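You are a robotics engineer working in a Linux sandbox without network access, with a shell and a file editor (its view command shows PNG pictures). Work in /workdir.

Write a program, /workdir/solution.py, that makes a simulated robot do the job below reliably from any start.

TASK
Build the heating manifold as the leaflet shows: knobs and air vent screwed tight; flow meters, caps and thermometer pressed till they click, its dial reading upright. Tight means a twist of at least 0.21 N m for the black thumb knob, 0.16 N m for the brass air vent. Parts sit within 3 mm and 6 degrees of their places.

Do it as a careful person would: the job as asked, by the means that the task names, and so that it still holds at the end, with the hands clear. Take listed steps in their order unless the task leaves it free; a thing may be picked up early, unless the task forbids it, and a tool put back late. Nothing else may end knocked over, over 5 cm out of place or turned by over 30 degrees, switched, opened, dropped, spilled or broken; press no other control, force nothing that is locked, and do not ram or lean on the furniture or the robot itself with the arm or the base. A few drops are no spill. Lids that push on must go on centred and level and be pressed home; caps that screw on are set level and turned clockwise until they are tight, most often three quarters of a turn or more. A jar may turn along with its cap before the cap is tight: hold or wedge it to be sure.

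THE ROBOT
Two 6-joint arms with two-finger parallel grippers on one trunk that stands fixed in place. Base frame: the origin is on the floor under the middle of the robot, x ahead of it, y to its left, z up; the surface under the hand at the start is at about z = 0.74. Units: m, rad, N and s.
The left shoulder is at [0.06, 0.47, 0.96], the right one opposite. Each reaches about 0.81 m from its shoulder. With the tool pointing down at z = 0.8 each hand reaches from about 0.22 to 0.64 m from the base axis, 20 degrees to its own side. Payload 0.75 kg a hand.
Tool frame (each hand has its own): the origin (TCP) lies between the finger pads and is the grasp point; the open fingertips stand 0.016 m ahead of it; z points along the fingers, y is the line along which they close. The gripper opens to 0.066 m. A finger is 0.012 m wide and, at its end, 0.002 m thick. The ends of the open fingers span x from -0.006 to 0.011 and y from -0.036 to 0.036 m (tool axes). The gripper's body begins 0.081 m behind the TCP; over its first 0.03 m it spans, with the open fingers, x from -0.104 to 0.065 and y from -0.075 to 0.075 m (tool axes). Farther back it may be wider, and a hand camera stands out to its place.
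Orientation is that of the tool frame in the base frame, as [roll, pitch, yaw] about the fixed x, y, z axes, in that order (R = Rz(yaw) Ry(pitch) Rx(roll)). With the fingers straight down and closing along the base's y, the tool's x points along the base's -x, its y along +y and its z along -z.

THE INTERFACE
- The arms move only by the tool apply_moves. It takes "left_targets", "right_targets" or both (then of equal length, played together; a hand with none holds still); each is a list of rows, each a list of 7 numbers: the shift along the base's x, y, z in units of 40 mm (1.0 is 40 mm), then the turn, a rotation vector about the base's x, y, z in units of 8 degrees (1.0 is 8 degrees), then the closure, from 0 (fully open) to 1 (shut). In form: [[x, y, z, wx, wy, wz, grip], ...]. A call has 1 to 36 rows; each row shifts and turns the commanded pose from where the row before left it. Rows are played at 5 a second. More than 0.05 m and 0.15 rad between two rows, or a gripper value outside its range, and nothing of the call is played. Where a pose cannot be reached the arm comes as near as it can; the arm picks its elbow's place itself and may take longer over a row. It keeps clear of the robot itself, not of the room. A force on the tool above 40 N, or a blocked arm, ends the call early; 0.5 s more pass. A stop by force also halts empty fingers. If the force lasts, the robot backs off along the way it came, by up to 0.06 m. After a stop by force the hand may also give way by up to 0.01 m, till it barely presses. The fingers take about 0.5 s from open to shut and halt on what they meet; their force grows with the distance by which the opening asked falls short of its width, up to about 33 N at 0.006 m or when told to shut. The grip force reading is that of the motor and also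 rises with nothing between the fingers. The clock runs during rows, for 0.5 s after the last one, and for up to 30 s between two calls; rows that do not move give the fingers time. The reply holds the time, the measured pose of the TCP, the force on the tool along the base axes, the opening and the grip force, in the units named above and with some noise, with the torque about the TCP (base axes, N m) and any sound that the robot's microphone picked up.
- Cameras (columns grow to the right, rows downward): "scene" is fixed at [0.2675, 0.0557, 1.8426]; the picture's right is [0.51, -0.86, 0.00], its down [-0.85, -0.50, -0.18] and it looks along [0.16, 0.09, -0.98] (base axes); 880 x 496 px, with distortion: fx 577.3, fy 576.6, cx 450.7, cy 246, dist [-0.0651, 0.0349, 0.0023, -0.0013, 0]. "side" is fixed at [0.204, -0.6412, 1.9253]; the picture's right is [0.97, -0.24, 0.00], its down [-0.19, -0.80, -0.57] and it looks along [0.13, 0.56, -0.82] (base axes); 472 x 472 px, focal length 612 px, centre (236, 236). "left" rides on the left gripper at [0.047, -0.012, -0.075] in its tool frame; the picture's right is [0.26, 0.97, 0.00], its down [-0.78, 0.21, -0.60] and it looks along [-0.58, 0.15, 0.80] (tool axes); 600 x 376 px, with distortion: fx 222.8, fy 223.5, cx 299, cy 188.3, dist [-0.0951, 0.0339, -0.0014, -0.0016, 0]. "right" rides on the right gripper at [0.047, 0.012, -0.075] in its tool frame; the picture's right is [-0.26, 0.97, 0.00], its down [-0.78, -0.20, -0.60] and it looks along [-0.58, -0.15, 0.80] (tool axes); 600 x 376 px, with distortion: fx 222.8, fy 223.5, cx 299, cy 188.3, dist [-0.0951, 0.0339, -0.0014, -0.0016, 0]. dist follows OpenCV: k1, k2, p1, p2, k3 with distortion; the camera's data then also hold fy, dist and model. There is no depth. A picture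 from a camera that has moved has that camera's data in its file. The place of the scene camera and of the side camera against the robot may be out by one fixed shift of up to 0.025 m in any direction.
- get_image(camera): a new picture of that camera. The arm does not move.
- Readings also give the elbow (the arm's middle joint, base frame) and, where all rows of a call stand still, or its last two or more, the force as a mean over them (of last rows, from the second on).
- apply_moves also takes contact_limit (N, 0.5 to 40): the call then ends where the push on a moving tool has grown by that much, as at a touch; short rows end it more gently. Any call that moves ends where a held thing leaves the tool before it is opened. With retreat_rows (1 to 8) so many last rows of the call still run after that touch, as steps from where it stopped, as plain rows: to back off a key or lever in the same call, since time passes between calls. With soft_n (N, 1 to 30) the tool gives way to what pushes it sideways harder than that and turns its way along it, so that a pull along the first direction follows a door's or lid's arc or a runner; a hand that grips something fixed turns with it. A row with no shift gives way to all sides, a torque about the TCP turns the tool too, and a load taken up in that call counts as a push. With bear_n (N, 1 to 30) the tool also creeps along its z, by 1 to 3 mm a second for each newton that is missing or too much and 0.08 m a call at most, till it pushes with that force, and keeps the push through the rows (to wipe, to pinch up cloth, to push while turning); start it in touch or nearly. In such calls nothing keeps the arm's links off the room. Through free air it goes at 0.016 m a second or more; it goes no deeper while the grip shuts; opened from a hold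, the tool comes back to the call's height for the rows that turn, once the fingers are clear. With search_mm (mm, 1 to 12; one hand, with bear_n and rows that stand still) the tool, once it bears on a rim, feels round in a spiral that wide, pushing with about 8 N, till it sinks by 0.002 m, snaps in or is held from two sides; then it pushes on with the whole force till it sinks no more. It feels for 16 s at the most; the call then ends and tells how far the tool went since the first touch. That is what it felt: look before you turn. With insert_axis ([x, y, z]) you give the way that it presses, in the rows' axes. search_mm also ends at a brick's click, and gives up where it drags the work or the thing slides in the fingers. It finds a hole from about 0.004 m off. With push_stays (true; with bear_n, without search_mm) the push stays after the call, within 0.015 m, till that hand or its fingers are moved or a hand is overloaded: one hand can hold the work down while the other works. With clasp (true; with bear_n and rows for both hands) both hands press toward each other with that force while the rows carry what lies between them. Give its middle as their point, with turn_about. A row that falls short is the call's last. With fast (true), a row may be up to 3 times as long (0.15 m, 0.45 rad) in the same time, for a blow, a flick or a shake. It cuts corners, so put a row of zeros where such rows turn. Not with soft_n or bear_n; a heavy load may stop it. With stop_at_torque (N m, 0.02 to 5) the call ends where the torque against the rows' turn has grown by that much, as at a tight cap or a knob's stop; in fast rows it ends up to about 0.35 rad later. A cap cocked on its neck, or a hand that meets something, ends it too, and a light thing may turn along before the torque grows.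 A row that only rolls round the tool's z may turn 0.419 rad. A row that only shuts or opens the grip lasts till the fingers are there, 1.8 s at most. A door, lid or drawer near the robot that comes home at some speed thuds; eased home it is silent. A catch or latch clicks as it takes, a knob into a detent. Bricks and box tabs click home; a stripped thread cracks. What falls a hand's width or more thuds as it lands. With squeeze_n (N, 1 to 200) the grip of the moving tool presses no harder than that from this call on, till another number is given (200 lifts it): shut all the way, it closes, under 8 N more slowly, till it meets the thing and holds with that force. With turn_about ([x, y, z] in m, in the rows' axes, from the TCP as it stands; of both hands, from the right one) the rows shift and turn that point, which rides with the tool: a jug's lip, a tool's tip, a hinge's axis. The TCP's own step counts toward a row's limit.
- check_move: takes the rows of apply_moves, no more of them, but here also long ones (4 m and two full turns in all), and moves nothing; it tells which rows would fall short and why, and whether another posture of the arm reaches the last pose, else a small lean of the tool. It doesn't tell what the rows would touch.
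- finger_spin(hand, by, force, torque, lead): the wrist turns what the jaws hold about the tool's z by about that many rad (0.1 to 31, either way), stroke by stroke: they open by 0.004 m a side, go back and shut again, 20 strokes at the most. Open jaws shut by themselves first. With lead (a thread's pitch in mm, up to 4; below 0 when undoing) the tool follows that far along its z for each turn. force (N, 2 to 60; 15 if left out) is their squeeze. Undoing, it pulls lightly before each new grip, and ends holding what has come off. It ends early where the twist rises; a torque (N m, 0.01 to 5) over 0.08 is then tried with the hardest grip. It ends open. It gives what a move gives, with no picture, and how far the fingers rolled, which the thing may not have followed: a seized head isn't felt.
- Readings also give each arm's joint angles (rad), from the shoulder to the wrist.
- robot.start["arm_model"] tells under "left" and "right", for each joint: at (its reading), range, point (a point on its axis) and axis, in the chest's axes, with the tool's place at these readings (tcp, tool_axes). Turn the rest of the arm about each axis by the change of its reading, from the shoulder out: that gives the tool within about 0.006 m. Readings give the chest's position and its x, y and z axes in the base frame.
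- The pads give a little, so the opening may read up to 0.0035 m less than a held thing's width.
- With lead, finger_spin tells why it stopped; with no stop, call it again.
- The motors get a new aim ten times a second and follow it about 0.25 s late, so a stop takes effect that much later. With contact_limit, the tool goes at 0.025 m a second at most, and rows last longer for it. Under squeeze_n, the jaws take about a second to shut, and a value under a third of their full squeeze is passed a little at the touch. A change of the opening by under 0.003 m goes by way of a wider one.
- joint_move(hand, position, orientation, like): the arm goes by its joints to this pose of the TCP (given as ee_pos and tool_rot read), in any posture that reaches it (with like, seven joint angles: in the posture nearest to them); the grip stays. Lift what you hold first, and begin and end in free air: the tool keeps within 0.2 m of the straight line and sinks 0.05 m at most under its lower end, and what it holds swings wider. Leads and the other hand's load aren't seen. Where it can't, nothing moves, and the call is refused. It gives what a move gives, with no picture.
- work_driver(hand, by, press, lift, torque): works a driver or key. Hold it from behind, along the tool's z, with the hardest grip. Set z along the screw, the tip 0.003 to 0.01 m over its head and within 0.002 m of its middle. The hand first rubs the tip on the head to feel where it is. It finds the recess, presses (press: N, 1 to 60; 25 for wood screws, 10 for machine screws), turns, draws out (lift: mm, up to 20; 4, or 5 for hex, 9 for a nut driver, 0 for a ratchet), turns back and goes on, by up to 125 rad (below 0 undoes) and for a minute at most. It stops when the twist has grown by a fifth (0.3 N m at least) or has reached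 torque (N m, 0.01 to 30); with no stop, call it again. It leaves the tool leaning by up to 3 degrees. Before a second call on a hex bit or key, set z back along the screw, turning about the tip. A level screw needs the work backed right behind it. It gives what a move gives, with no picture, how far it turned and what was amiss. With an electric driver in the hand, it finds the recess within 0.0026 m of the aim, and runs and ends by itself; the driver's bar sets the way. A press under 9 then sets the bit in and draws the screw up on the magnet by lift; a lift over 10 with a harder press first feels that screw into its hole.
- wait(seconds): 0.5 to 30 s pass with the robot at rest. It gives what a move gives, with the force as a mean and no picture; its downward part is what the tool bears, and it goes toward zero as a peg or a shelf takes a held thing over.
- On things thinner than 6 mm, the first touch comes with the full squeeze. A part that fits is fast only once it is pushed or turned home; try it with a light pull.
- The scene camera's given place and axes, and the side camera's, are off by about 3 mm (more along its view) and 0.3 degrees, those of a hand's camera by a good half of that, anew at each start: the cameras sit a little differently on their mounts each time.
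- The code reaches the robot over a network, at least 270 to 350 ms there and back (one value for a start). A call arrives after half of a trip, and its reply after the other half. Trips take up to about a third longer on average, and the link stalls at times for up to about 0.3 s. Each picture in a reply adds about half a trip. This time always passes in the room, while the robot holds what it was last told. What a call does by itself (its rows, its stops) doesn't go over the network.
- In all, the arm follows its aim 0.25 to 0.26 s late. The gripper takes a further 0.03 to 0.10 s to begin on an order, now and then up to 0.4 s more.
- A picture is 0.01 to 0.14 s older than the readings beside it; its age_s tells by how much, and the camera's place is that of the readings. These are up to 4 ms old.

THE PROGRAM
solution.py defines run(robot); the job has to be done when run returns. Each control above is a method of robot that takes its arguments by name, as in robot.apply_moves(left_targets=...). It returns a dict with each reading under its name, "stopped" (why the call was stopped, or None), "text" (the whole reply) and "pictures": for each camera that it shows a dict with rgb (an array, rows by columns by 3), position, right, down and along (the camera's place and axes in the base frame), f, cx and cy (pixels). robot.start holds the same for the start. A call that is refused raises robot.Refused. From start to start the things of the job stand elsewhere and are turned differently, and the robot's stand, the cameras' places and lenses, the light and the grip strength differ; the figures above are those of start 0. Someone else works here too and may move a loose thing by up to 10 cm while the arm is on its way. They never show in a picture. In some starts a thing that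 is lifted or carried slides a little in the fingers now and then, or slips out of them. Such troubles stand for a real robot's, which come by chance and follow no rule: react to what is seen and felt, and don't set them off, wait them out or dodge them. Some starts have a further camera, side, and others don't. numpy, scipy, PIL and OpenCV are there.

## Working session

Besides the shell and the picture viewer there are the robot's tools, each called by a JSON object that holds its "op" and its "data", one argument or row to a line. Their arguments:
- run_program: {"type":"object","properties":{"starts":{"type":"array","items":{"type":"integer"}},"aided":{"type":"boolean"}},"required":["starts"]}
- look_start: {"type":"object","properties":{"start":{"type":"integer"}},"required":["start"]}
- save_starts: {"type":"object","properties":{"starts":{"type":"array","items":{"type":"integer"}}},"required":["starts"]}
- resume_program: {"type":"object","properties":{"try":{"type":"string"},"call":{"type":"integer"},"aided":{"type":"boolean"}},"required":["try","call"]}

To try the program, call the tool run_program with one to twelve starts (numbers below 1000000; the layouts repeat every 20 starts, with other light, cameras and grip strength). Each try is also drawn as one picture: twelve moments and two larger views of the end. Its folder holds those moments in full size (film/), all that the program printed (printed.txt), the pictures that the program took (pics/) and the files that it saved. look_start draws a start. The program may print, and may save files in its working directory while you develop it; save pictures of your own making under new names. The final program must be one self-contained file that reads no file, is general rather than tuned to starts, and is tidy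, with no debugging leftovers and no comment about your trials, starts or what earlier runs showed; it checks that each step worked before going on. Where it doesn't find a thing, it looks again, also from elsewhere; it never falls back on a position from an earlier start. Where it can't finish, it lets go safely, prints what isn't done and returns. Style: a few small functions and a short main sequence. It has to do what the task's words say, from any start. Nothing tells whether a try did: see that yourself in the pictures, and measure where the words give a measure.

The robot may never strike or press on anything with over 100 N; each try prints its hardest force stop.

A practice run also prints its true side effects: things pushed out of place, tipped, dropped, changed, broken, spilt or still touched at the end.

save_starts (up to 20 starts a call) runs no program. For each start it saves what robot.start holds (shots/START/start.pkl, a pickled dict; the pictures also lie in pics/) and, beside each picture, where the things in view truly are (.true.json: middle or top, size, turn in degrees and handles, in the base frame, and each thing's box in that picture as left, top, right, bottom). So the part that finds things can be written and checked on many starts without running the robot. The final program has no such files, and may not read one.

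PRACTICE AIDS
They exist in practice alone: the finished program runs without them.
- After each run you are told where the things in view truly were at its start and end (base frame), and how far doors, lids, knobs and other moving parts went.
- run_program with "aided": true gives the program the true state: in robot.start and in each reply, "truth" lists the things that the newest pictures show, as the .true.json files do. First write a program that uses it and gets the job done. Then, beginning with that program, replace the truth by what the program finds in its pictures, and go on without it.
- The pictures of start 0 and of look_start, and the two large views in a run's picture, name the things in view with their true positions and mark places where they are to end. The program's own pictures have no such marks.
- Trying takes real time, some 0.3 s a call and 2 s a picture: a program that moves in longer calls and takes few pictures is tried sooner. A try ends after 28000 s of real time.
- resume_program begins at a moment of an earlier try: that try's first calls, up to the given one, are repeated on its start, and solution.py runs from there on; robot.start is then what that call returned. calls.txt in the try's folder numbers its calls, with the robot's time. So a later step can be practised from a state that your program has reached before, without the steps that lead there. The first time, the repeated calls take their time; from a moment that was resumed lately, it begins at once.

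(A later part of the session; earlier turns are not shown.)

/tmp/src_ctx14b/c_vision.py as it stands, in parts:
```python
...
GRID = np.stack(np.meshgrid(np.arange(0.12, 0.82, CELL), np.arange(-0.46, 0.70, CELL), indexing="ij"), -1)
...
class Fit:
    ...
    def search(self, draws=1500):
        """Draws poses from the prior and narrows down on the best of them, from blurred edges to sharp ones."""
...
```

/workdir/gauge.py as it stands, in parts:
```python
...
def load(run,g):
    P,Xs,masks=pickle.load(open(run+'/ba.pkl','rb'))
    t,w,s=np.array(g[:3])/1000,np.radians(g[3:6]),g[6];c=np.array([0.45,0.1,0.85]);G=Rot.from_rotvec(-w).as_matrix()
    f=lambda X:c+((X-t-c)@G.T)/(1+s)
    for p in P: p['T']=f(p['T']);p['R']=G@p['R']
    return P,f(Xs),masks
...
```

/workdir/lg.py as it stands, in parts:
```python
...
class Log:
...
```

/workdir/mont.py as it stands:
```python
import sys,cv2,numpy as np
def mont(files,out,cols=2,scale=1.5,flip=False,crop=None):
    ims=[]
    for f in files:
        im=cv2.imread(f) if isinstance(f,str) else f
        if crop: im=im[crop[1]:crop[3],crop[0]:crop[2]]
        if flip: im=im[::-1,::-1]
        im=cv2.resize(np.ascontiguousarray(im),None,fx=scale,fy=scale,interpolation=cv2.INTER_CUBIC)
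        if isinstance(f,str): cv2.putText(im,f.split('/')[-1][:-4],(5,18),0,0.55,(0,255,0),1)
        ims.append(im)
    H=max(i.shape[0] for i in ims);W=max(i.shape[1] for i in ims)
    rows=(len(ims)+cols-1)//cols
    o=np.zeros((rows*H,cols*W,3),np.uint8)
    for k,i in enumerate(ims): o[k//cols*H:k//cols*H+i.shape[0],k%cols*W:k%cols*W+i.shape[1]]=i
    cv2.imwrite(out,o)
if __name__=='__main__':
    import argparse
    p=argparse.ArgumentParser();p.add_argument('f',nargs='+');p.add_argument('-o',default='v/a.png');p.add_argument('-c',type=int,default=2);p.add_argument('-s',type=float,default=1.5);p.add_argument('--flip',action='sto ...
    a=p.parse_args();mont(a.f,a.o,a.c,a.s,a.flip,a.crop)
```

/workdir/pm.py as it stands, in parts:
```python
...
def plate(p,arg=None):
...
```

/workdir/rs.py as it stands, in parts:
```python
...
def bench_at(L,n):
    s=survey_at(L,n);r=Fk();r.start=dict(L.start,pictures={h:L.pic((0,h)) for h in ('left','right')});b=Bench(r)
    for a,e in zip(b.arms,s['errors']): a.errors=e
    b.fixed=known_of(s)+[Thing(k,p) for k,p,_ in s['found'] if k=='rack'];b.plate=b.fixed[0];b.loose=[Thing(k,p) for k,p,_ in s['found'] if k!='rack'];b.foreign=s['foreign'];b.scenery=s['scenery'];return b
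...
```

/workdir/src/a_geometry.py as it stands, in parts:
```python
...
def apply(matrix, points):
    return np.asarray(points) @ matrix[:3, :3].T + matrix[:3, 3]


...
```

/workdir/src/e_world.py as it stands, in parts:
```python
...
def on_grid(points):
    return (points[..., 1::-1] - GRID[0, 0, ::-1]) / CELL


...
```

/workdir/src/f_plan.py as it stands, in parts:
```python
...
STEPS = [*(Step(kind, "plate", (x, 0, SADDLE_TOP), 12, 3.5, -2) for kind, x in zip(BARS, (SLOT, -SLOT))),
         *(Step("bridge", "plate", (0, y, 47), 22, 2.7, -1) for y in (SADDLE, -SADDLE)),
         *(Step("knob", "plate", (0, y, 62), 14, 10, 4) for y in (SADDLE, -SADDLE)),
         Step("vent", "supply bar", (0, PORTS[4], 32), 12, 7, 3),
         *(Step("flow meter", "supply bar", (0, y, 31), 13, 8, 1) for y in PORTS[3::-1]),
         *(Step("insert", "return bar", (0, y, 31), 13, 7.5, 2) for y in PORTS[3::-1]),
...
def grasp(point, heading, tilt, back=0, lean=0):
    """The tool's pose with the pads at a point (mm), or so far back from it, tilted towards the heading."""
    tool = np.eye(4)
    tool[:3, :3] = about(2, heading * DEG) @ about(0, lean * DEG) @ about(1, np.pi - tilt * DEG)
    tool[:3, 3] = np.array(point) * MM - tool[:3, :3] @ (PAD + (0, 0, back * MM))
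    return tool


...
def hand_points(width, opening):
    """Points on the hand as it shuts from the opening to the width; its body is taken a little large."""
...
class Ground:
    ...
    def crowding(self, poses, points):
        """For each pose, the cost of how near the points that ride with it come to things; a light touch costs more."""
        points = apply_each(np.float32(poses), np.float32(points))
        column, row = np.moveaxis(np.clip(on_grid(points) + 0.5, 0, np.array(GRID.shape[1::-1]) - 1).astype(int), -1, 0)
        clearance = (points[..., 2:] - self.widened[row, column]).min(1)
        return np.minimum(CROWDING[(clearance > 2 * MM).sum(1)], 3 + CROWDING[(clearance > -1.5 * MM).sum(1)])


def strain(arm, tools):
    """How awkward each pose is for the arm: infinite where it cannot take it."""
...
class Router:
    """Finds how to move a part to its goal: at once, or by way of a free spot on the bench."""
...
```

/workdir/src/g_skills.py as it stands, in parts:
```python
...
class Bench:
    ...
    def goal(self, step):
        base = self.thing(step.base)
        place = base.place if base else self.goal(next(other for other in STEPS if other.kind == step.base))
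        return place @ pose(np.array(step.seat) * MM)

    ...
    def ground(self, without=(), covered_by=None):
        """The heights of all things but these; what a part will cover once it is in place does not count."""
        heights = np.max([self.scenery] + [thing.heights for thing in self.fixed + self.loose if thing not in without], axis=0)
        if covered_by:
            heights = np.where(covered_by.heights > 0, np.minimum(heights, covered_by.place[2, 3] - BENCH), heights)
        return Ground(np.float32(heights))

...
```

```bash
cd /workdir && sed -n 80,400p src/f_plan.py
```

```text
@functools.lru_cache(None)
def grips(kind):
    """Tool poses in the part's frame, a row for each way and a column for each symmetry; each row's opening and makeshift."""
    rows = [(symmetries(kind) @ grasp(hold.point, heading, tilt, hold.back, lean), hold.width, hold.makeshift)
            for hold in HOLDS[kind] for heading, tilt, lean in itertools.product(hold.headings, hold.tilts, hold.leans)]
    return tuple(np.array(column) for column in zip(*rows))


@functools.lru_cache(None)
def hand_points(width, opening):
    """Points on the hand as it shuts from the opening to the width; its body is taken a little large."""
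    def sheet(half_width, *profile):
        line = np.vstack([np.linspace(a, b, int(np.hypot(*np.subtract(a, b)) / 12) + 2) for a, b in zip(profile, profile[1:])])
        return [(x, y, z) for x, z in line for y in np.linspace(-half_width, half_width, half_width // 7 + 2)]

    body = (sheet(31, (69, -113), (69, -64), (30, -64)) + sheet(79, (36, -125), (36, -77), (-36, -77), (-36, -125))
            + sheet(36, (-36, -77), (-110, -77), (-110, -164)) + sheet(40, (44, -125), (44, -235)))
    fingers = Model(finger_model(opening, True).solids, 9)
    tips = [corner for corner in finger_model(width).corners if corner[2] > -5 * MM]
    return np.float32(np.vstack([np.array(body) * MM, fingers.points, np.unique(fingers.corners, axis=0), tips]))


class Ground:
    """How high things stand over each cell, widened by each of the margins."""

    def __init__(self, heights):
        self.heights = heights
        discs = [cv2.getStructuringElement(cv2.MORPH_ELLIPSE, (2 * cells + 1,) * 2) for cells in MARGINS]
        self.widened = np.dstack([cv2.dilate(heights, disc) for disc in discs]) + np.float32(BENCH)

    def crowding(self, poses, points):
        """For each pose, the cost of how near the points that ride with it come to things; a light touch costs more."""
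        points = apply_each(np.float32(poses), np.float32(points))
        column, row = np.moveaxis(np.clip(on_grid(points) + 0.5, 0, np.array(GRID.shape[1::-1]) - 1).astype(int), -1, 0)
        clearance = (points[..., 2:] - self.widened[row, column]).min(1)
        return np.minimum(CROWDING[(clearance > 2 * MM).sum(1)], 3 + CROWDING[(clearance > -1.5 * MM).sum(1)])


def strain(arm, tools):
    """How awkward each pose is for the arm: infinite where it cannot take it."""
    joints = arm.joints_for(tools)
    _, _, elbow, twist, pitch, roll = np.moveaxis(joints, -1, 0)
    room = np.minimum(joints - JOINT_LIMITS[0], JOINT_LIMITS[1] - joints).min(-1)
    cost = (np.interp(elbow, (0.42, 0.6, 0.8, 1.1), (3, 2.5, 1.3, 0)) + np.interp(pitch, (0.2, 0.45), (1.2, 0))
            + np.interp(room, (0, 0.12), (2.5, 0)) + 0.5 * twist ** 2 + 0.06 * roll ** 2
            + 3 * (1 + tools[..., 2, 2]) + 20 * tools[..., 2, 1] ** 2)
    return np.where((room > 0) & (tools[..., 2, 2] < -0.42) & (np.abs(tools[..., 2, 1]) < 0.37), cost, np.inf)


def burden(arm, tools):
    """How hard it is to carry a bar over each pose: that takes a bent elbow and all the shoulder has."""
    joints = arm.joints_for(pose((0, 0, 0.1)) @ tools)
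    load = np.abs(arm.loads(joints, BAR_WEIGHT)[..., 1]) - SHOULDER_STRENGTH
    return np.interp(joints[..., 2], (0.55, 0.75, 0.95), (20, 4, 0)) + np.interp(load, (1, 2, 3.3), (0, 2, 15))


def effort(arm, tools, width, ground, gap=GAP):
    """The cost of bringing the hand straight down to each pose and shutting it there; more where that went wrong before."""
    above = tools.copy()
    above[:, 2, 3] += 0.05
    cost = (strain(arm, tools) + strain(arm, above)) / 2
    for mishap in arm.mishaps:
        alike = (tools[:, :3, :3] * mishap[:3, :3]).sum((1, 2)) - 3
        cost += 2.5 * np.exp(3 * alike - np.sum(np.square((tools[:, :2, 3] - mishap[:2, 3]) / 0.025), axis=1))
    possible = np.isfinite(cost)
    cost[possible] += ground.crowding(tools[possible], hand_points(width, width + gap))
    return cost


class Router:
    """Finds how to move a part to its goal: at once, or by way of a free spot on the bench."""

    def __init__(self, bench, thing, goal, ignoring=()):
        self.bench, self.thing, self.goal, self.heavy = bench, thing, goal, thing.kind in BARS
        self.kind = "fallen thermometer" if thing.kind == "thermometer" and not thing.upright else thing.kind
        self.kind = "rolled bar" if self.heavy and thing.place[2, 2] < np.cos(30 * DEG) else self.kind
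        self.ground = bench.ground([thing, *ignoring], Thing(thing.kind, goal))

    def effort(self, arm, tools, width):
        return effort(arm, tools, width, self.ground) + (burden(arm, tools) if self.heavy else 0)

    def efforts(self, place):
        """The cost of each grip at this place: by arm, way and symmetry."""
        tools, widths, makeshifts = grips(self.kind)
        costs = np.full((len(self.bench.arms),) + tools.shape[:2], np.inf)
        tools = place @ tools
        for (index, arm), width in itertools.product(enumerate(self.bench.arms), set(widths)):
            some = (widths == width)[:, None] & (tools[..., 2, 2] < -0.42) & (np.abs(tools[..., 2, 1]) < 0.37)
            costs[index, some] = self.effort(arm, tools[some], width)
        costs[:, makeshifts] += np.inf if place is self.goal else 1
        return costs

    def heaviness(self, start, end):
        """The cost of each grip in which a bar is too heavy for the shoulder, most of all if that has to rise on the way."""
        costs, tools = [], grips(self.kind)[0]
        for arm in self.bench.arms if self.heavy else ():
            here, there = arm.joints_for(start @ tools), arm.joints_for(end @ tools)
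            excess = np.abs(arm.loads(here, BAR_WEIGHT)[..., 1]) - SHOULDER_STRENGTH
            cost = np.interp(excess, (-1.2, -0.2, 0.5, 2.2), (0, 1.5, 15, 30), right=np.inf)
            costs.append(cost * np.where((there[..., 1] > here[..., 1]) & (end is self.goal), 0.3, 1))
        return np.array(costs or 0)

    def hindrance(self, direct):
        """The cost of the best grip where the part rests and, if it is to go there, of the best one at its goal."""
        return self.efforts(self.thing.place).min() + (self.efforts(self.goal).min() if direct and self.thing.upright else 0)

    def attitudes(self):
        """How the part may be put down, the best first: upright or, if it has fallen over, halfway there or still as it lies.

        Each is the lean at which it is let go, the lean at which it comes to rest, and its roll.
        """
        yield 0, 0, 0
        if self.kind == "rolled bar":
            yield from ((-45, 0, 0), (90, 90, 0), (125, 90, 0))
        elif not self.thing.upright and not self.heavy:
            model, rise = self.thing.model, self.thing.place[2, 2]
            lies = min(RESTS[self.thing.kind], key=lambda rest: abs(resting(model, rest.lean, 0, rest.roll)[2, 2] - rise))
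            if lies.lean == 180:
                yield (88, 0, 0) if self.kind == "bridge" else (100, 90, 0)
            yield lies.lean, lies.lean, lies.roll

    def spots(self, attitude):
        """Roomy spots on the bench for the part in this attitude, each with its cost."""
        home = apply(self.bench.plate.place, (-0.16, 0, 0))
        room = cv2.distanceTransform(np.uint8((self.ground.heights == 0) & ~self.bench.foreign), cv2.DIST_L2, 5) * CELL
        centres = level(0)[::2, ::2].reshape(-1, 3)
        centres = centres[centres[:, 0] > home[0] - 0.06]
        feet = centres[:, None] + apply(attitude, self.thing.model.points[::5])
        column, row = np.moveaxis(np.clip(on_grid(feet), 0, np.array(room.shape[::-1]) - 1).astype(int), -1, 0)
        clearance = room[row, column].min(1)
        ample = 0.02 if self.heavy else 0.085 if self.kind == "bridge" and abs(attitude[2, 2]) < 0.5 else 0.045
        costs = 60 * np.maximum(ample - clearance, 0) + 3 * np.linalg.norm(centres - home, axis=1)
        costs[clearance <= 8 * MM] = np.inf
        for visit in [self.thing.place, *self.bench.visits]:
            turn = visit[:3, :3].T @ attitude[:3, :3]
            alike = np.trace(turn) > 2.8 or self.kind in ROUND and abs(visit[2, 2] * attitude[2, 2]) > 0.9
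            costs += 3 * alike * (np.linalg.norm(centres - apply(visit, self.thing.model.middle), axis=1) < 0.05)
        for _ in range(8):
            centre = centres[costs.argmin()]
            if np.isfinite(costs.min()):
                yield pose(centre), costs.min()
            costs[np.linalg.norm(centres - centre, axis=1) < 0.07] = np.inf

    def stops(self):
        """Poses in which the part may be put down, each with the cost of the rest of its way."""
        stops, exits = [], self.efforts(self.goal).min(2)
        for lean, final, roll in self.attitudes():
            exits = np.min([exits] + [self.efforts(place).min(2) + cost for place, cost in stops], axis=0)
            limit = 16 + min((cost for _, cost in stops), default=0)
            for yaw in range(0, 360, 30 if len(symmetries(self.kind)) < 3 or lean % 180 else 360):
                attitude, settled = (resting(self.thing.model, angle, yaw * DEG, roll) for angle in (lean, final))
                for spot, cost in self.spots(attitude):
                    lifts = self.efforts(spot @ settled) + self.heaviness(spot @ settled, self.goal)
                    onward = min((lifts.min(2) + exits).min(), limit)
                    stops.append((spot @ attitude, cost + (4 if lean or roll else 2) + onward))
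        return stops

    def best(self, arrival, direct, enough=6.5):
        """The cheapest destination, given a function that tells the costs of the ways to arrive at one."""
        costs, place = arrival(self.goal) if direct else np.array([np.inf]), self.goal
        for stop, rest in sorted(self.stops, key=lambda stop: stop[1]) if costs.min() > enough else ():
            if rest < costs.min():
                costs, place = min((costs, place), (arrival(stop) + rest, stop), key=lambda route: route[0].min())
        return costs.min(), np.unravel_index(costs.argmin(), costs.shape), place

    def move(self, direct=True):
        """The next move of the part from where it rests."""
        first = self.efforts(self.thing.place)
        if np.isinf(first.min()):
            return Move(np.inf, self.thing, self, None, None, None, direct)
        cost, way, place = self.best(
            lambda place: (first + self.heaviness(self.thing.place, place)).min(2) + self.efforts(place).min(2), direct)
        tools, widths, _ = grips(self.kind)
        arm, row = way if np.isfinite(cost) else (0, 0)
        return Move(cost, self.thing, self, self.bench.arms[arm], tools[row, first[arm, row].argmin()], widths[row],
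                    place is self.goal)

    def drop_off(self, arm, direct):
        """Where to take the part as it sits in the hand, and how turned."""
        choices, grip = symmetries(self.kind), inverse(arm.held)
        cost, way, place = self.best(lambda place: self.effort(arm, place @ choices @ grip, arm.move.width), direct, 12)
        if np.isinf(cost):
            raise Trouble(f"nowhere to put the {self.thing.kind}")
        return place, choices[way]


def shut_in(bench, index):
    """The loose parts that no hand could take any more once this step is done."""
    step, later = STEPS[index], [step.kind for step in STEPS[index + 1:]]
    for thing in bench.loose:
        if thing.kind in later and np.linalg.norm(thing.middle - bench.goal(step)[:3, 3]) < 0.25:
            router = Router(bench, thing, bench.goal(step), bench.loose)
            now = router.efforts(thing.place).min()
            router.ground = Ground(np.maximum(router.ground.heights, Thing(step.kind, router.goal).heights))
            if router.efforts(thing.place).min() > max(now + 1, 4.5):
                yield thing


def next_move(bench, index):
    """What to move next for this step: its own part, or one that is in the way or would be shut in."""
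    step = STEPS[index]
    goal = raised(bench.goal(step), max(step.rest, 0) * MM)

    def aside(thing):
        its_step = next(later for later in STEPS[index:] if later.kind == thing.kind)
        return Router(bench, thing, bench.goal(its_step)).move(direct=False)

    def hindering(move):
        own = move is moves[0]
        hindrance, ends = move.router.hindrance(own), [move.thing.middle] + [goal[:3, 3]] * own
        near = sorted((thing for thing in bench.loose if thing is not move.thing and hindrance > 5),
                      key=lambda thing: np.linalg.norm(thing.middle - ends, axis=1).min())[:5]

        def helps(things):
            return Router(bench, move.thing, goal, things).hindrance(own) < hindrance - 2.5
        return [thing for thing in near if helps([thing])] or (near[:2] if np.isinf(hindrance) and helps(near) else [])

    endangered = list(shut_in(bench, index))
    own = [thing for thing in bench.loose if thing.kind == step.kind]
    if not own:
        raise Trouble(f"no {step.kind} in sight")
    moves = [min((Router(bench, thing, goal).move() for thing in [thing for thing in own if thing in endangered] or own),
                 key=lambda move: move.cost)]
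    ways = [Thing(step.kind, raised(end, height * MM)) for end in (moves[0].thing.place, goal) for height in range(0, 60, 12)]
    obstacles = [thing for thing in bench.loose if thing in endangered or any(thing.clashes(way) for way in ways)]
    for _ in range(3):
        obstacles = [thing for thing in obstacles + hindering(moves[-1]) if all(thing is not move.thing for move in moves)]
        if not obstacles:
            break
        moves, obstacles = moves + [min(map(aside, obstacles), key=lambda move: move.cost)], []
    moves = [move for move in moves if np.isfinite(move.cost)]
    if not moves:
        raise Trouble(f"no way to take the {step.kind}")
    return moves[-1]


def best_stroke(bench, thing):
    """The arm, the fingers' tilt and heading, and the angle that turn this screw the farthest at one stroke."""
    (point, width, tilts, *_), options = HOLDS[thing.kind][0], []
    ground, headings = bench.ground([thing]), np.arange(-200, 201, 10)
    for arm, tilt in itertools.product(bench.arms, tilts[1:]):
        tools = np.array([grasp(thing.place[:3, 3] / MM + point, heading, tilt) for heading in headings])
        costs = effort(arm, tools, width, ground, 14)
        for first, last in itertools.combinations(range(len(headings)), 2):
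            if 3 <= last - first <= 18:
                cost = costs[first:last + 1].max() + 30 / (last - first)
                options.append((cost, arm, tilt, headings[last], 10 * (last - first)))
    cost, *stroke = min(options, key=lambda option: option[0])
    if np.isinf(cost):
        raise Trouble(f"no room to turn the {thing.kind}")
    return stroke
```

```bash
cd /workdir && ./ll 042 280 330 348 | head -30; ls runs/042_start280/pics | awk -F_ '$1>=330 && $1<=362' | tr '\n' ' '; cat tp.sh; grep -n "knob" runs/042_start280/log.txt | head -8
```

```text
330 fit#153 assembly 0.62/0.51 [0.5 0.1 0.1|0 -0.4 0]
330 fit#154 knob 0.61/1.00 [-0.6 -0.1 1.4|1.2 -0.9 0]
330 -> cpu11
330 do_step 5
330 next_move 5 -> Move(2.3 knob(636.1 -104.4 740 y0) R tilt41 w29 own)
330 pick Move(2.3 knob(636.1 -104.4 740 y0) R tilt41 w29 own)
330 approach R knob(636.1 -104.4 740 y0) (-2.3 -1.3 24.3|34.6 19.1 y-150) 53
331 travel L (9.3 226.6 1008 y79) -> [-4.1 -0.2 -12.1|1.3 0.3 0.1]
332 travel R (633.8 -105.7 819.4|34.7 19.1 y-150) -> [6 3.4 19.6|0.9 -1.4 -0.3]
333 fit#155 knob 0.78/1.00 [-2.6 1 -0.4|-0.1 0 0]
336 fit#156 knob 0.72/1.00 [-0.6 0.2 -0.2|-0.1 0 0]
344 settle R (630.6 -104.5 763.8|34.7 19 y-149.8) -> False [-0.9 -1.9 -1.7|-0.3 0.7 -0.6]
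344 -> (632.9 -103.3 739.4|-0.1 0.2 y0)
345 TROUBLE in shut : the fingers missed the knob
345 free_hands 
347 let_go R 10.2 -> 
348 travel R (9.3 -226.6 1008 y-79) -> [-1.6 -2.5 -17.8|-0.5 -0.3 0.3]
348 survey 5
334_left.json 334_left.png 340_left.json 340_left.png 345_left.json 345_left.png 355_left.json 355_left.png 362_left.json 362_left.png (python3 t_plan.py 120 121 122 123 124 125 126 127 128 129 > /tmp/o1 2>&1 &  python3 t_plan.py 130 131 132 133 134 135 136 137 138 139 > /tmp/o2 2>&1; wait); cat /tmp/o1 /tmp/o2 | python3 -c "
import sys,re
for l in sys.stdin:
    l=l.replace('np.int64','');l=re.sub(r'\d+\.stroke ([lr]) \[(\d+), \(?[-\d]+\)?, (\d+)\]',r'S\3',l);l=re.sub(r'\d+\.~[LR]:[a-z ]*\([-\d,]*\)->\([-\d,]*\) c[0-4]\.\d t\d+(?= \||$)','~',l);print(l.strip().replace(' | ',' '))
"
56:  37   111       knob(636.1 -104.4 740.0|-0.0 0.0 y0.0) 0.87
57:  37   111       knob(638.8 -215.8 739.9|-0.0 0.0 y-0.0) 0.85
293: 189   439   next_move 4 -> Move(2.9 knob(638.8 -215.8 739.9|-0.0 0.0 y-0.0) R tilt31 w29 aside) cpu4
294: 189   439   pick Move(2.9 knob(638.8 -215.8 739.9|-0.0 0.0 y-0.0) R tilt31 w29 aside)
295: 189   439     approach R knob(638.8 -215.8 739.9|-0.0 0.0 y-0.0) (-1.1 -0.4 24.7|28.9 10.1 y-160.0) 53
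297: 191   448       fit#114 knob 0.75/1.00 [-1.3 0.2 -0.5|-0.0 -0.1 -0.0]
298: 194   452       fit#115 knob 0.76/1.00 [-0.2 0.9 -0.7|-0.1 -0.0 -0.0]
301: 197   456     shut R knob 29 ->  w28.1 F[-2 -1  3]
```

```bash
cd /workdir && cat lg.py | head -30; cat rs.py | head -20; python3 - <<'EOF'
import pickle,glob,json,os
L=pickle.load(open('runs/042_start280/log.pkl','rb'))
for c in L['calls'][334:347]:
    r=c[3]
    if c[1]!='get_image': print(c[0],c[1],r['clock'],r['right_ee_pos'],r['right_ft_force'],r['right_gripper_width'],[l for l in r['text'].split('\n') if 'sound' in l or 'heard' in l])
n=0
for c in L['calls']:
    if c[1]=='get_image':
        n+=1
        if 330<c[0]<352: print(c[0],n)
print(len(glob.glob('runs/042_start280/pics/*.png')))
EOF
ls runs/042_start280/pics | grep png | awk -F_ '$1>=480' | tr '\n' ' ' | cut -c1-1500
```

```text
# python3 lg.py RUN fit-numbers...  -> v/a.png
import os;os.environ['OPENBLAS_NUM_THREADS']='1'
exec(open('/workdir/replay.py').read())
from mont import mont
import sys
class Log:
    def __init__(s,folder):
        s.folder=glob.glob('/workdir/runs/'+folder.replace('_','*start'))[0] if not folder.startswith('runs') else folder;s.__dict__.update(pickle.load(open(s.folder+'/log.pkl','rb')))
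        s.files=dict(zip([c[0] for c in s.calls if c[1]=='get_image'],pic_files(s.folder)))
    def pic(s,no): return read_pic(s.files[no[0]] if no[0] else f'{s.folder}/pics/000_{no[1]}.png')
    def model(s,k): return MODELS[k] if isinstance(k,str) else Model(s.assemblies[k],3)
    def view(s,e):
        occ=[]
        for k,p in e['occ']:
            if isinstance(k,str): occ.append((MODELS[k],p))
            else: occ.append((finger_model(k[1],True),p))
        return View(s.pic(e['no']),e['camera'],occ)
    def render(s,i,crop=True,guess=False):
        e=s.events[i];v=s.view(e);m=s.model(e['kind']);o=Outline(v,m,e['place'],900);px=np.clip(v.project(apply(e['place'],m.corners)),0,v.size)
        c=(px.min(0)+px.max(0))/2;h=max(50,.6*np.ptp(px[:,0]),.96*np.ptp(px[:,1]))
        if not crop or h>220: c,h=v.size/2,v.size[0]/2
        W,H=600,376;sc=W/2/h;M=np.array([[sc,0,W/2-sc*c[0]],[0,sc,H/2-sc*c[1]]]);im=cv2.warpAffine((255*(v.picture['rgb']/255.)**.75).astype(np.uint8),M,(W,H),flags=cv2.INTER_CUBIC)
        for oo,col in [(o,(0,255,0))]+[(Outline(v,m,e['guess'],500),(255,0,255))]*guess:
            for p in (oo.pixels*sc+M[:,2]).round().astype(int):
                if 0<=min(p) and p[0]<W and p[1]<H: im[p[1],p[0]:p[0]+2]=col
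        cv2.putText(im,'#%d n%d %s %.2f'%(i,e['n'],e['kind'],e['score']),(3,14),0,.5,(0,255,255),1);return im[...,::-1].copy()
    def truth(s,n,name):
        for c in s.calls:
            if c[0]==n: return [(t['centre'],t.get('yaw'),t.get('tilt')) for t in c[3].get('truth',[]) if name in t['name']]
if __name__=='__main__':
# rebuild a Bench, or the arguments of find, from a logged survey
import sys;A=sys.argv[1:];sys.argv=sys.argv[:1]
exec(open('/workdir/lg.py').read().split("if __name__")[0])
cv2.setNumThreads(1);np.set_printoptions(precision=2,suppress=True,linewidth=200)
class Fk: pass
def survey_at(L,n): return [s for s in L.surveys if s['n']<=n][-1]
def known_of(s):
    K=[]
    for k,p,base in s['known']:
        t=Thing(k,p);t.base=next((o for o in K if o.kind==base),None);K.append(t)
    return K
def bench_at(L,n):
    s=survey_at(L,n);r=Fk();r.start=dict(L.start,pictures={h:L.pic((0,h)) for h in ('left','right')});b=Bench(r)
    for a,e in zip(b.arms,s['errors']): a.errors=e
    b.fixed=known_of(s)+[Thing(k,p) for k,p,_ in s['found'] if k=='rack'];b.plate=b.fixed[0];b.loose=[Thing(k,p) for k,p,_ in s['found'] if k!='rack'];b.foreign=s['foreign'];b.scenery=s['scenery'];return b
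def views_of(L,s):
    C={c[0]:c[3] for c in L.calls};V=[]
    for no,cam,occ in s['views']:
        w=[r[no[1]+'_gripper_width'] for n,r in C.items() if n<=no[0] and no[1]+'_gripper_width' in r][-1:] or [.066]
        V.append(View(L.pic(no),cam,[(MODELS[k] if k!='f' else finger_model(round(w[0]*1000),True),p) for k,p in occ]))
335 apply_moves 837.8 [0.6415, -0.1034, 0.7761] [-5.1, -3.1, 3.4] 0.0534 []
337 apply_moves 839.7 [0.6402, -0.103, 0.7622] [-10.8, -6.1, 5.3] 0.0534 []
338 apply_moves 841.0 [0.644, -0.1019, 0.7628] [-10.2, -6.7, 3.8] 0.0534 []
339 apply_moves 842.2 [0.6431, -0.1009, 0.7625] [0.4, -0.2, 2.5] 0.0534 []
340 apply_moves 843.5 [0.6402, -0.1008, 0.7601] [-9.7, -4.6, 3.4] 0.0534 []
341 apply_moves 845.1 [0.6445, -0.101, 0.8038] [7.7, 5.9, -6.9] 0.0534 []
342 apply_moves 846.5 [0.6407, -0.1022, 0.7754] [-3.2, -2.7, 3.7] 0.0534 []
343 apply_moves 847.7 [0.6403, -0.1033, 0.7638] [-9.8, -6.3, 3.7] 0.0534 []
344 apply_moves 849.0 [0.643, -0.1001, 0.7661] [2.9, 1.1, 2.4] 0.0534 []
345 apply_moves 850.2 [0.6426, -0.0998, 0.7656] [-9.4, -5.5, 4.3] 0.0002 []
346 apply_moves 851.3 [0.6432, -0.1002, 0.7657] [0.2, -0.4, 3.3] 0.01 []
347 apply_moves 853.1 [0.6471, -0.0984, 0.8154] [13.0, 8.4, -6.1] 0.01 []
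333 79
336 80
349 81
351 82
135
481_right.png 483_right.png 486_left.png 488_left.png 491_left.png 493_left.png 495_left.png 497_left.png 499_left.png 501_left.png 503_left.png 
```

```bash
cd /workdir && cat > t_k.py <<'EOF'
exec(open('/workdir/rs.py').read())
L=Log('042_280');b=bench_at(L,390)
th=[t for t in b.loose if t.kind=='knob'][0];print(th.place[:3,3],b.plate.place[:3,3],[a.errors[12:] for a in b.arms])
R=Router(b,th,b.goal(STEPS[5]))
for arm in b.arms:
  for tilt in (25,31,36,41,45,49,56,62):
    out=[]
    for lean in (0,):
      hs=np.arange(-180,180,10)
      T=np.array([th.place@grasp((0,0,16),h,tilt,0,lean) for h in hs])
      s=strain(arm,T);up=T.copy();up[:,2,3]+=.05;s2=strain(arm,up);c=R.ground.crowding(T,hand_points(29,39))
      for h,a,a2,cc,t in zip(hs,s,s2,c,T):
        if np.isfinite(a):
            P=apply(t,hand_points(29,39));col,row=np.clip(on_grid(P)+.5,0,np.array(GRID.shape[1::-1])-1).astype(int).T
            cl=P[:,2]-R.ground.widened[row,col,0];i=cl.argmin()
            out.append('%d:%.1f/%.1f/%.0f%s'%(h,a,a2,cl[i]*1000,np.round(hand_points(29,39)[i]*1000).astype(int)))
    print(arm.name,tilt,' '.join(out))
EOF
python3 t_k.py; python3 lg.py 042_280 158 159 160 161 2>&1 | tail -1
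```

```text
[ 0.63 -0.04  0.74] [0.52 0.09 0.74] [array([-0.01, -0.01,  0.  ]), array([-0.  , -0.02,  0.  ])]
right 25 
right 31 
right 36 
right 41 
right 45 
right 49 30:4.9/2.4/-33[ 20  24 -30] 40:4.8/2.5/-33[ 20  35 -30] 50:5.3/2.6/-33[ 20  35 -30]
right 56 20:5.7/2.9/-60[ 69  31 -64] 50:5.6/3.3/-41[ 18  33 -22]
right 62 20:6.4/3.6/-70[ 69  31 -64] 30:8.0/inf/-45[ 30  26 -46] 50:6.8/5.1/-45[ 18  33 -22]
left 25 
left 31 
left 36 
left 41 
left 45 
left 49 
left 56 
left 62 
```

View /workdir/runs/042_start280/film.png

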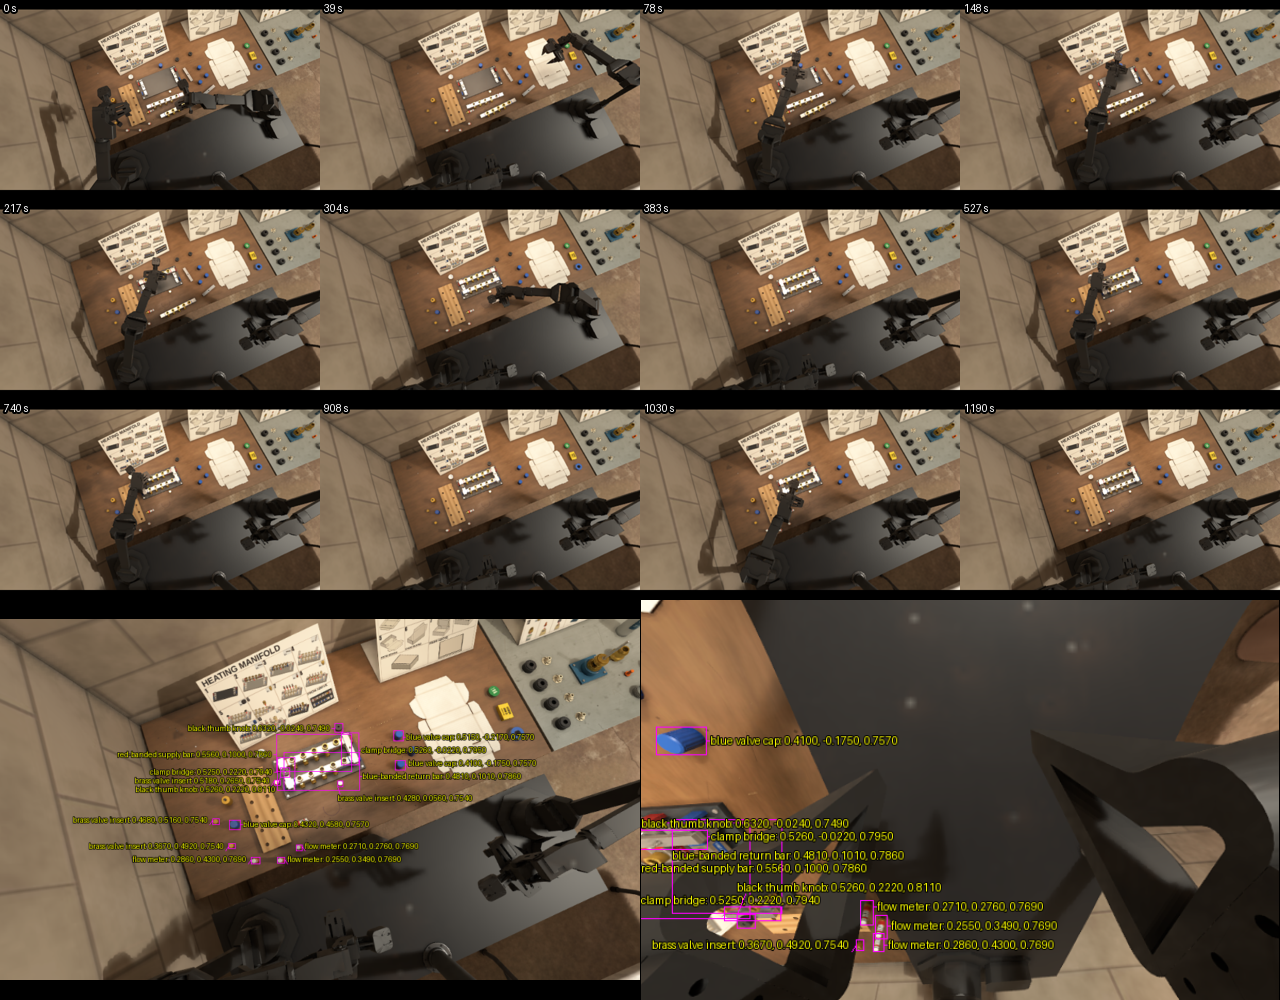

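```bash
cd /workdir && grep -n "do_step" runs/042_start290/log.txt | cut -c1-50; awk '/insert [LR] bridge/{p=1} p{print} /let_go/{p=0}' runs/042_start290/log.txt | sed -E 's/^ *([0-9]+) +[0-9]+ +/\1 /; s/ +/ /g' | cut -c1-150
python3 - <<'EOF'
import glob,re,collections
C=collections.Counter();bad=[]
for f in sorted(glob.glob('/workdir/runs/0[2-4]*/log.txt')):
    t=open(f).read().split('\n');i=0
    while i<len(t):
        if re.search(r'insert [LR] bridge',t[i]):
            j=i
            while j<len(t) and not re.search('let_go|TROUBLE',t[j]): j+=1
            seg='\n'.join(t[i:j+1]);k=(seg.count(' feed '),seg.count('wriggle'));C[k]+=1
            if k[0]>1 or k[1]>1: bad.append((f.split('/')[3],t[i].split()[0],k))
            i=j
        i+=1
    for l in t:
        if 'TROUBLE' in l and 'bridge' in l and 'not where' not in l: print(f.split('/')[3],' '.join(l.split())[:90])
print(sorted(C.items()));print(bad)
EOF
```

```text
73:  37   112 do_step 0
188: 134   321 do_step 1
231: 162   376 do_step 2
279: 201   497 do_step 2
318: 225   563 do_step 3
211 insert L bridge@(0, 122, 47) (0.0 0.0 0.0|0.0 0.0 y180.0)
212 travel L (469.2 185.7 867.9|9.2 -1.1 y179.8) -> [1.4 4.6 -5.2|0.8 -0.3 0.6]
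212 offer L bridge@(0, 122, 47) (0.0 0.0 0.0|0.0 0.0 y180.0)
213 lower L (469.6 185.5 787.0|0.0 0.0 y-180.0) 44 -> [0.5 0.1 44.5|0.4 -0.2 0.1]w19.5 F[ 1 -1 3]
214 fit#119 bridge 0.63/0.87 [-0.1 0.0 -0.2|0.0 0.0 -0.1]
214 fit#120 bridge 0.62/0.87 [-0.1 0.1 -0.3|0.1 -0.1 -0.2]
214 fit#121 bridge 0.62/0.87 [-0.1 0.1 -0.3|0.1 -0.1 -0.2]
214 fit#122 assembly 0.50/0.23 [-0.4 -0.7 1.8|-0.1 -0.6 -0.0]
215 lower L (468.8 184.9 788.5|-0.6 0.1 y-180.0) 35 -> [0.5 1.1 35.0|0.6 0.6 -0.1]w19.5 F[ 1 -1 3]
216 fit#123 bridge 0.63/0.87 [0.0 0.0 -0.1|0.0 0.0 -0.0]
216 fit#124 bridge 0.63/0.87 [0.0 0.0 -0.1|0.0 0.0 -0.0]
216 fit#125 bridge 0.63/0.87 [0.0 0.0 -0.1|0.0 0.0 -0.0]
216 fit#126 assembly 0.49/0.22 [-0.7 -0.9 1.6|-0.2 -0.5 -0.0]
216 -> (468.6 184.8 788.2|-0.5 0.2 y180.0)
219 settle L (468.1 185.0 836.4|9.8 -1.3 y180.0) -> True [0.4 0.1 1.4|-0.5 -0.9 0.0]
220 lower L (468.6 184.8 788.2|-0.5 0.2 y180.0) 24 -> [-0.3 -0.4 23.7|0.4 0.9 -0.0]w19.5 F[-2 1 2]
221 lower L (468.6 184.8 788.2|-0.5 0.2 y180.0) 15 -> [0.8 -1.0 18.6|0.5 0.5 0.2]w19.5 F[-4 2 10]
222 lower L (468.6 184.8 788.2|-0.5 0.2 y180.0) -1 -> [0.7 -0.6 0.4|0.3 0.3 0.0]w19.5 F[-1 0 9]
222 feed L (468.6 184.8 788.2|-0.5 0.2 y180.0) bridge@(0, 122, 47) -> True
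224 let_go L 44 -> 
236 insert R bridge@(0, -122, 47) (0.0 0.0 0.0|0.0 0.0 y180.0)
237 travel R (465.7 -58.7 869.2|9.7 0.1 y-0.1) -> [-0.5 -3.3 8.5|0.4 -2.1 0.1]
237 offer R bridge@(0, -122, 47) (0.0 0.0 0.0|0.0 0.0 y180.0)
238 lower R (469.7 -58.5 787.0|0.0 0.0 y-180.0) 44 -> [1.3 0.4 45.6|0.2 0.3 0.2]w19.6 F[12 13 -3]
239 fit#134 bridge 0.57/0.91 [-0.1 -0.1 0.0|0.0 0.2 0.2]
239 fit#135 bridge 0.59/0.93 [-0.2 0.0 -0.4|0.1 0.9 0.3]
239 fit#136 bridge 0.60/0.93 [-0.2 0.0 -0.4|0.1 0.9 0.3]
239 fit#137 assembly 0.57/0.53 [0.9 0.1 -0.0|-0.0 0.3 -0.1]
240 lower R (470.7 -58.3 787.1|0.3 0.0 y179.9) 35 -> [-1.4 -2.3 31.0|-0.1 0.3 -0.3]w19.6 F[-1 -1 2]
241 fit#138 bridge 0.66/0.91 [0.2 0.0 0.1|0.0 0.1 0.1]
241 fit#139 bridge 0.68/0.91 [0.5 0.1 0.4|0.6 0.4 0.1]
241 fit#140 bridge 0.68/0.92 [0.5 0.1 0.4|0.7 0.4 0.1]
241 fit#141 assembly 0.58/0.45 [1.1 -0.1 -0.1|-0.1 0.4 -0.1]
241 -> (470.8 -58.5 787.1|0.4 0.1 y179.9)
247 settle R (466.6 -58.6 836.2|9.7 -0.1 y-0.4) -> False [-0.5 -0.6 2.9|-0.6 0.2 0.0]
248 lower R (470.8 -58.5 787.1|0.4 0.1 y179.9) 24 -> [0.3 0.7 25.8|0.8 -0.1 -0.1]w19.6 F[-3 -3 2]
249 lower R (470.8 -58.5 787.1|0.4 0.1 y179.9) 15 -> [-0.5 0.2 15.2|0.6 0.1 -0.0]w19.6 F[1 1 3]
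250 lower R (470.8 -58.5 787.1|0.4 0.1 y179.9) -1 -> [-0.2 0.6 0.7|0.7 0.1 -0.1]w19.6 F[1 1 3]
250 feed R (470.8 -58.5 787.1|0.4 0.1 y179.9) bridge@(0, -122, 47) -> True
252 let_go R 44 -> 
026_start165 150 319 TROUBLE in check_seat : the bridge does not sit in its place
029_start212 207 447 TROUBLE in check_seat : the bridge does not sit in its place
029_start215 237 552 TROUBLE in check_seat : the bridge does not sit in its place
030_start1042 213 466 TROUBLE in check_seat : the bridge does not sit in its place
030_start219 256 576 TROUBLE in check_seat : the bridge does not sit in its place
030_start219 356 798 TROUBLE in check_seat : the bridge does not sit in its place
030_start219 450 1033 TROUBLE in check_seat : the bridge does not sit in its place
030_start219 530 1232 TROUBLE in check_seat : the bridge does not sit in its place
031_start1102 230 552 TROUBLE in check_seat : the bridge does not sit in its place
031_start1102 274 704 TROUBLE in shut : the fingers missed the bridge
031_start1102 355 904 TROUBLE in check_seat : the bridge does not sit in its place
031_start1115 173 379 TROUBLE in check_seat : the bridge does not sit in its place
031_start1115 268 601 TROUBLE in check_seat : the bridge does not sit in its place
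031_start1115 304 702 TROUBLE in next_move : no way to take the bridge
031_start1115 339 826 TROUBLE in next_move : no way to take the bridge
031_start1115 374 950 TROUBLE in next_move : no way to take the bridge
032_start250 191 439 TROUBLE in shut : the fingers missed the bridge
036_start1269 238 538 TROUBLE in check_seat : the bridge does not sit in its place
[((0, 0), 69), ((1, 0), 34), ((1, 1), 5), ((1, 2), 10), ((1, 3), 1), ((1, 4), 1)]
[('032_start243', '150', (1, 2)), ('032_start243', '176', (1, 2)), ('032_start244', '138', (1, 2)), ('032_start245', '129', (1, 4)), ('032_start245', '166', (1, 2)), ('035_start1046', '205', (1, 2)), ('035_start1062', '145', (1, 2)), ('036_start1266', '315', (1, 2)), ('036_start1269', '314', (1, 2)), ('042_start280', '141', (1, 2)), ('042_start284', '129', (1, 3)), ('042_start284', '159', (1, 2))]
```

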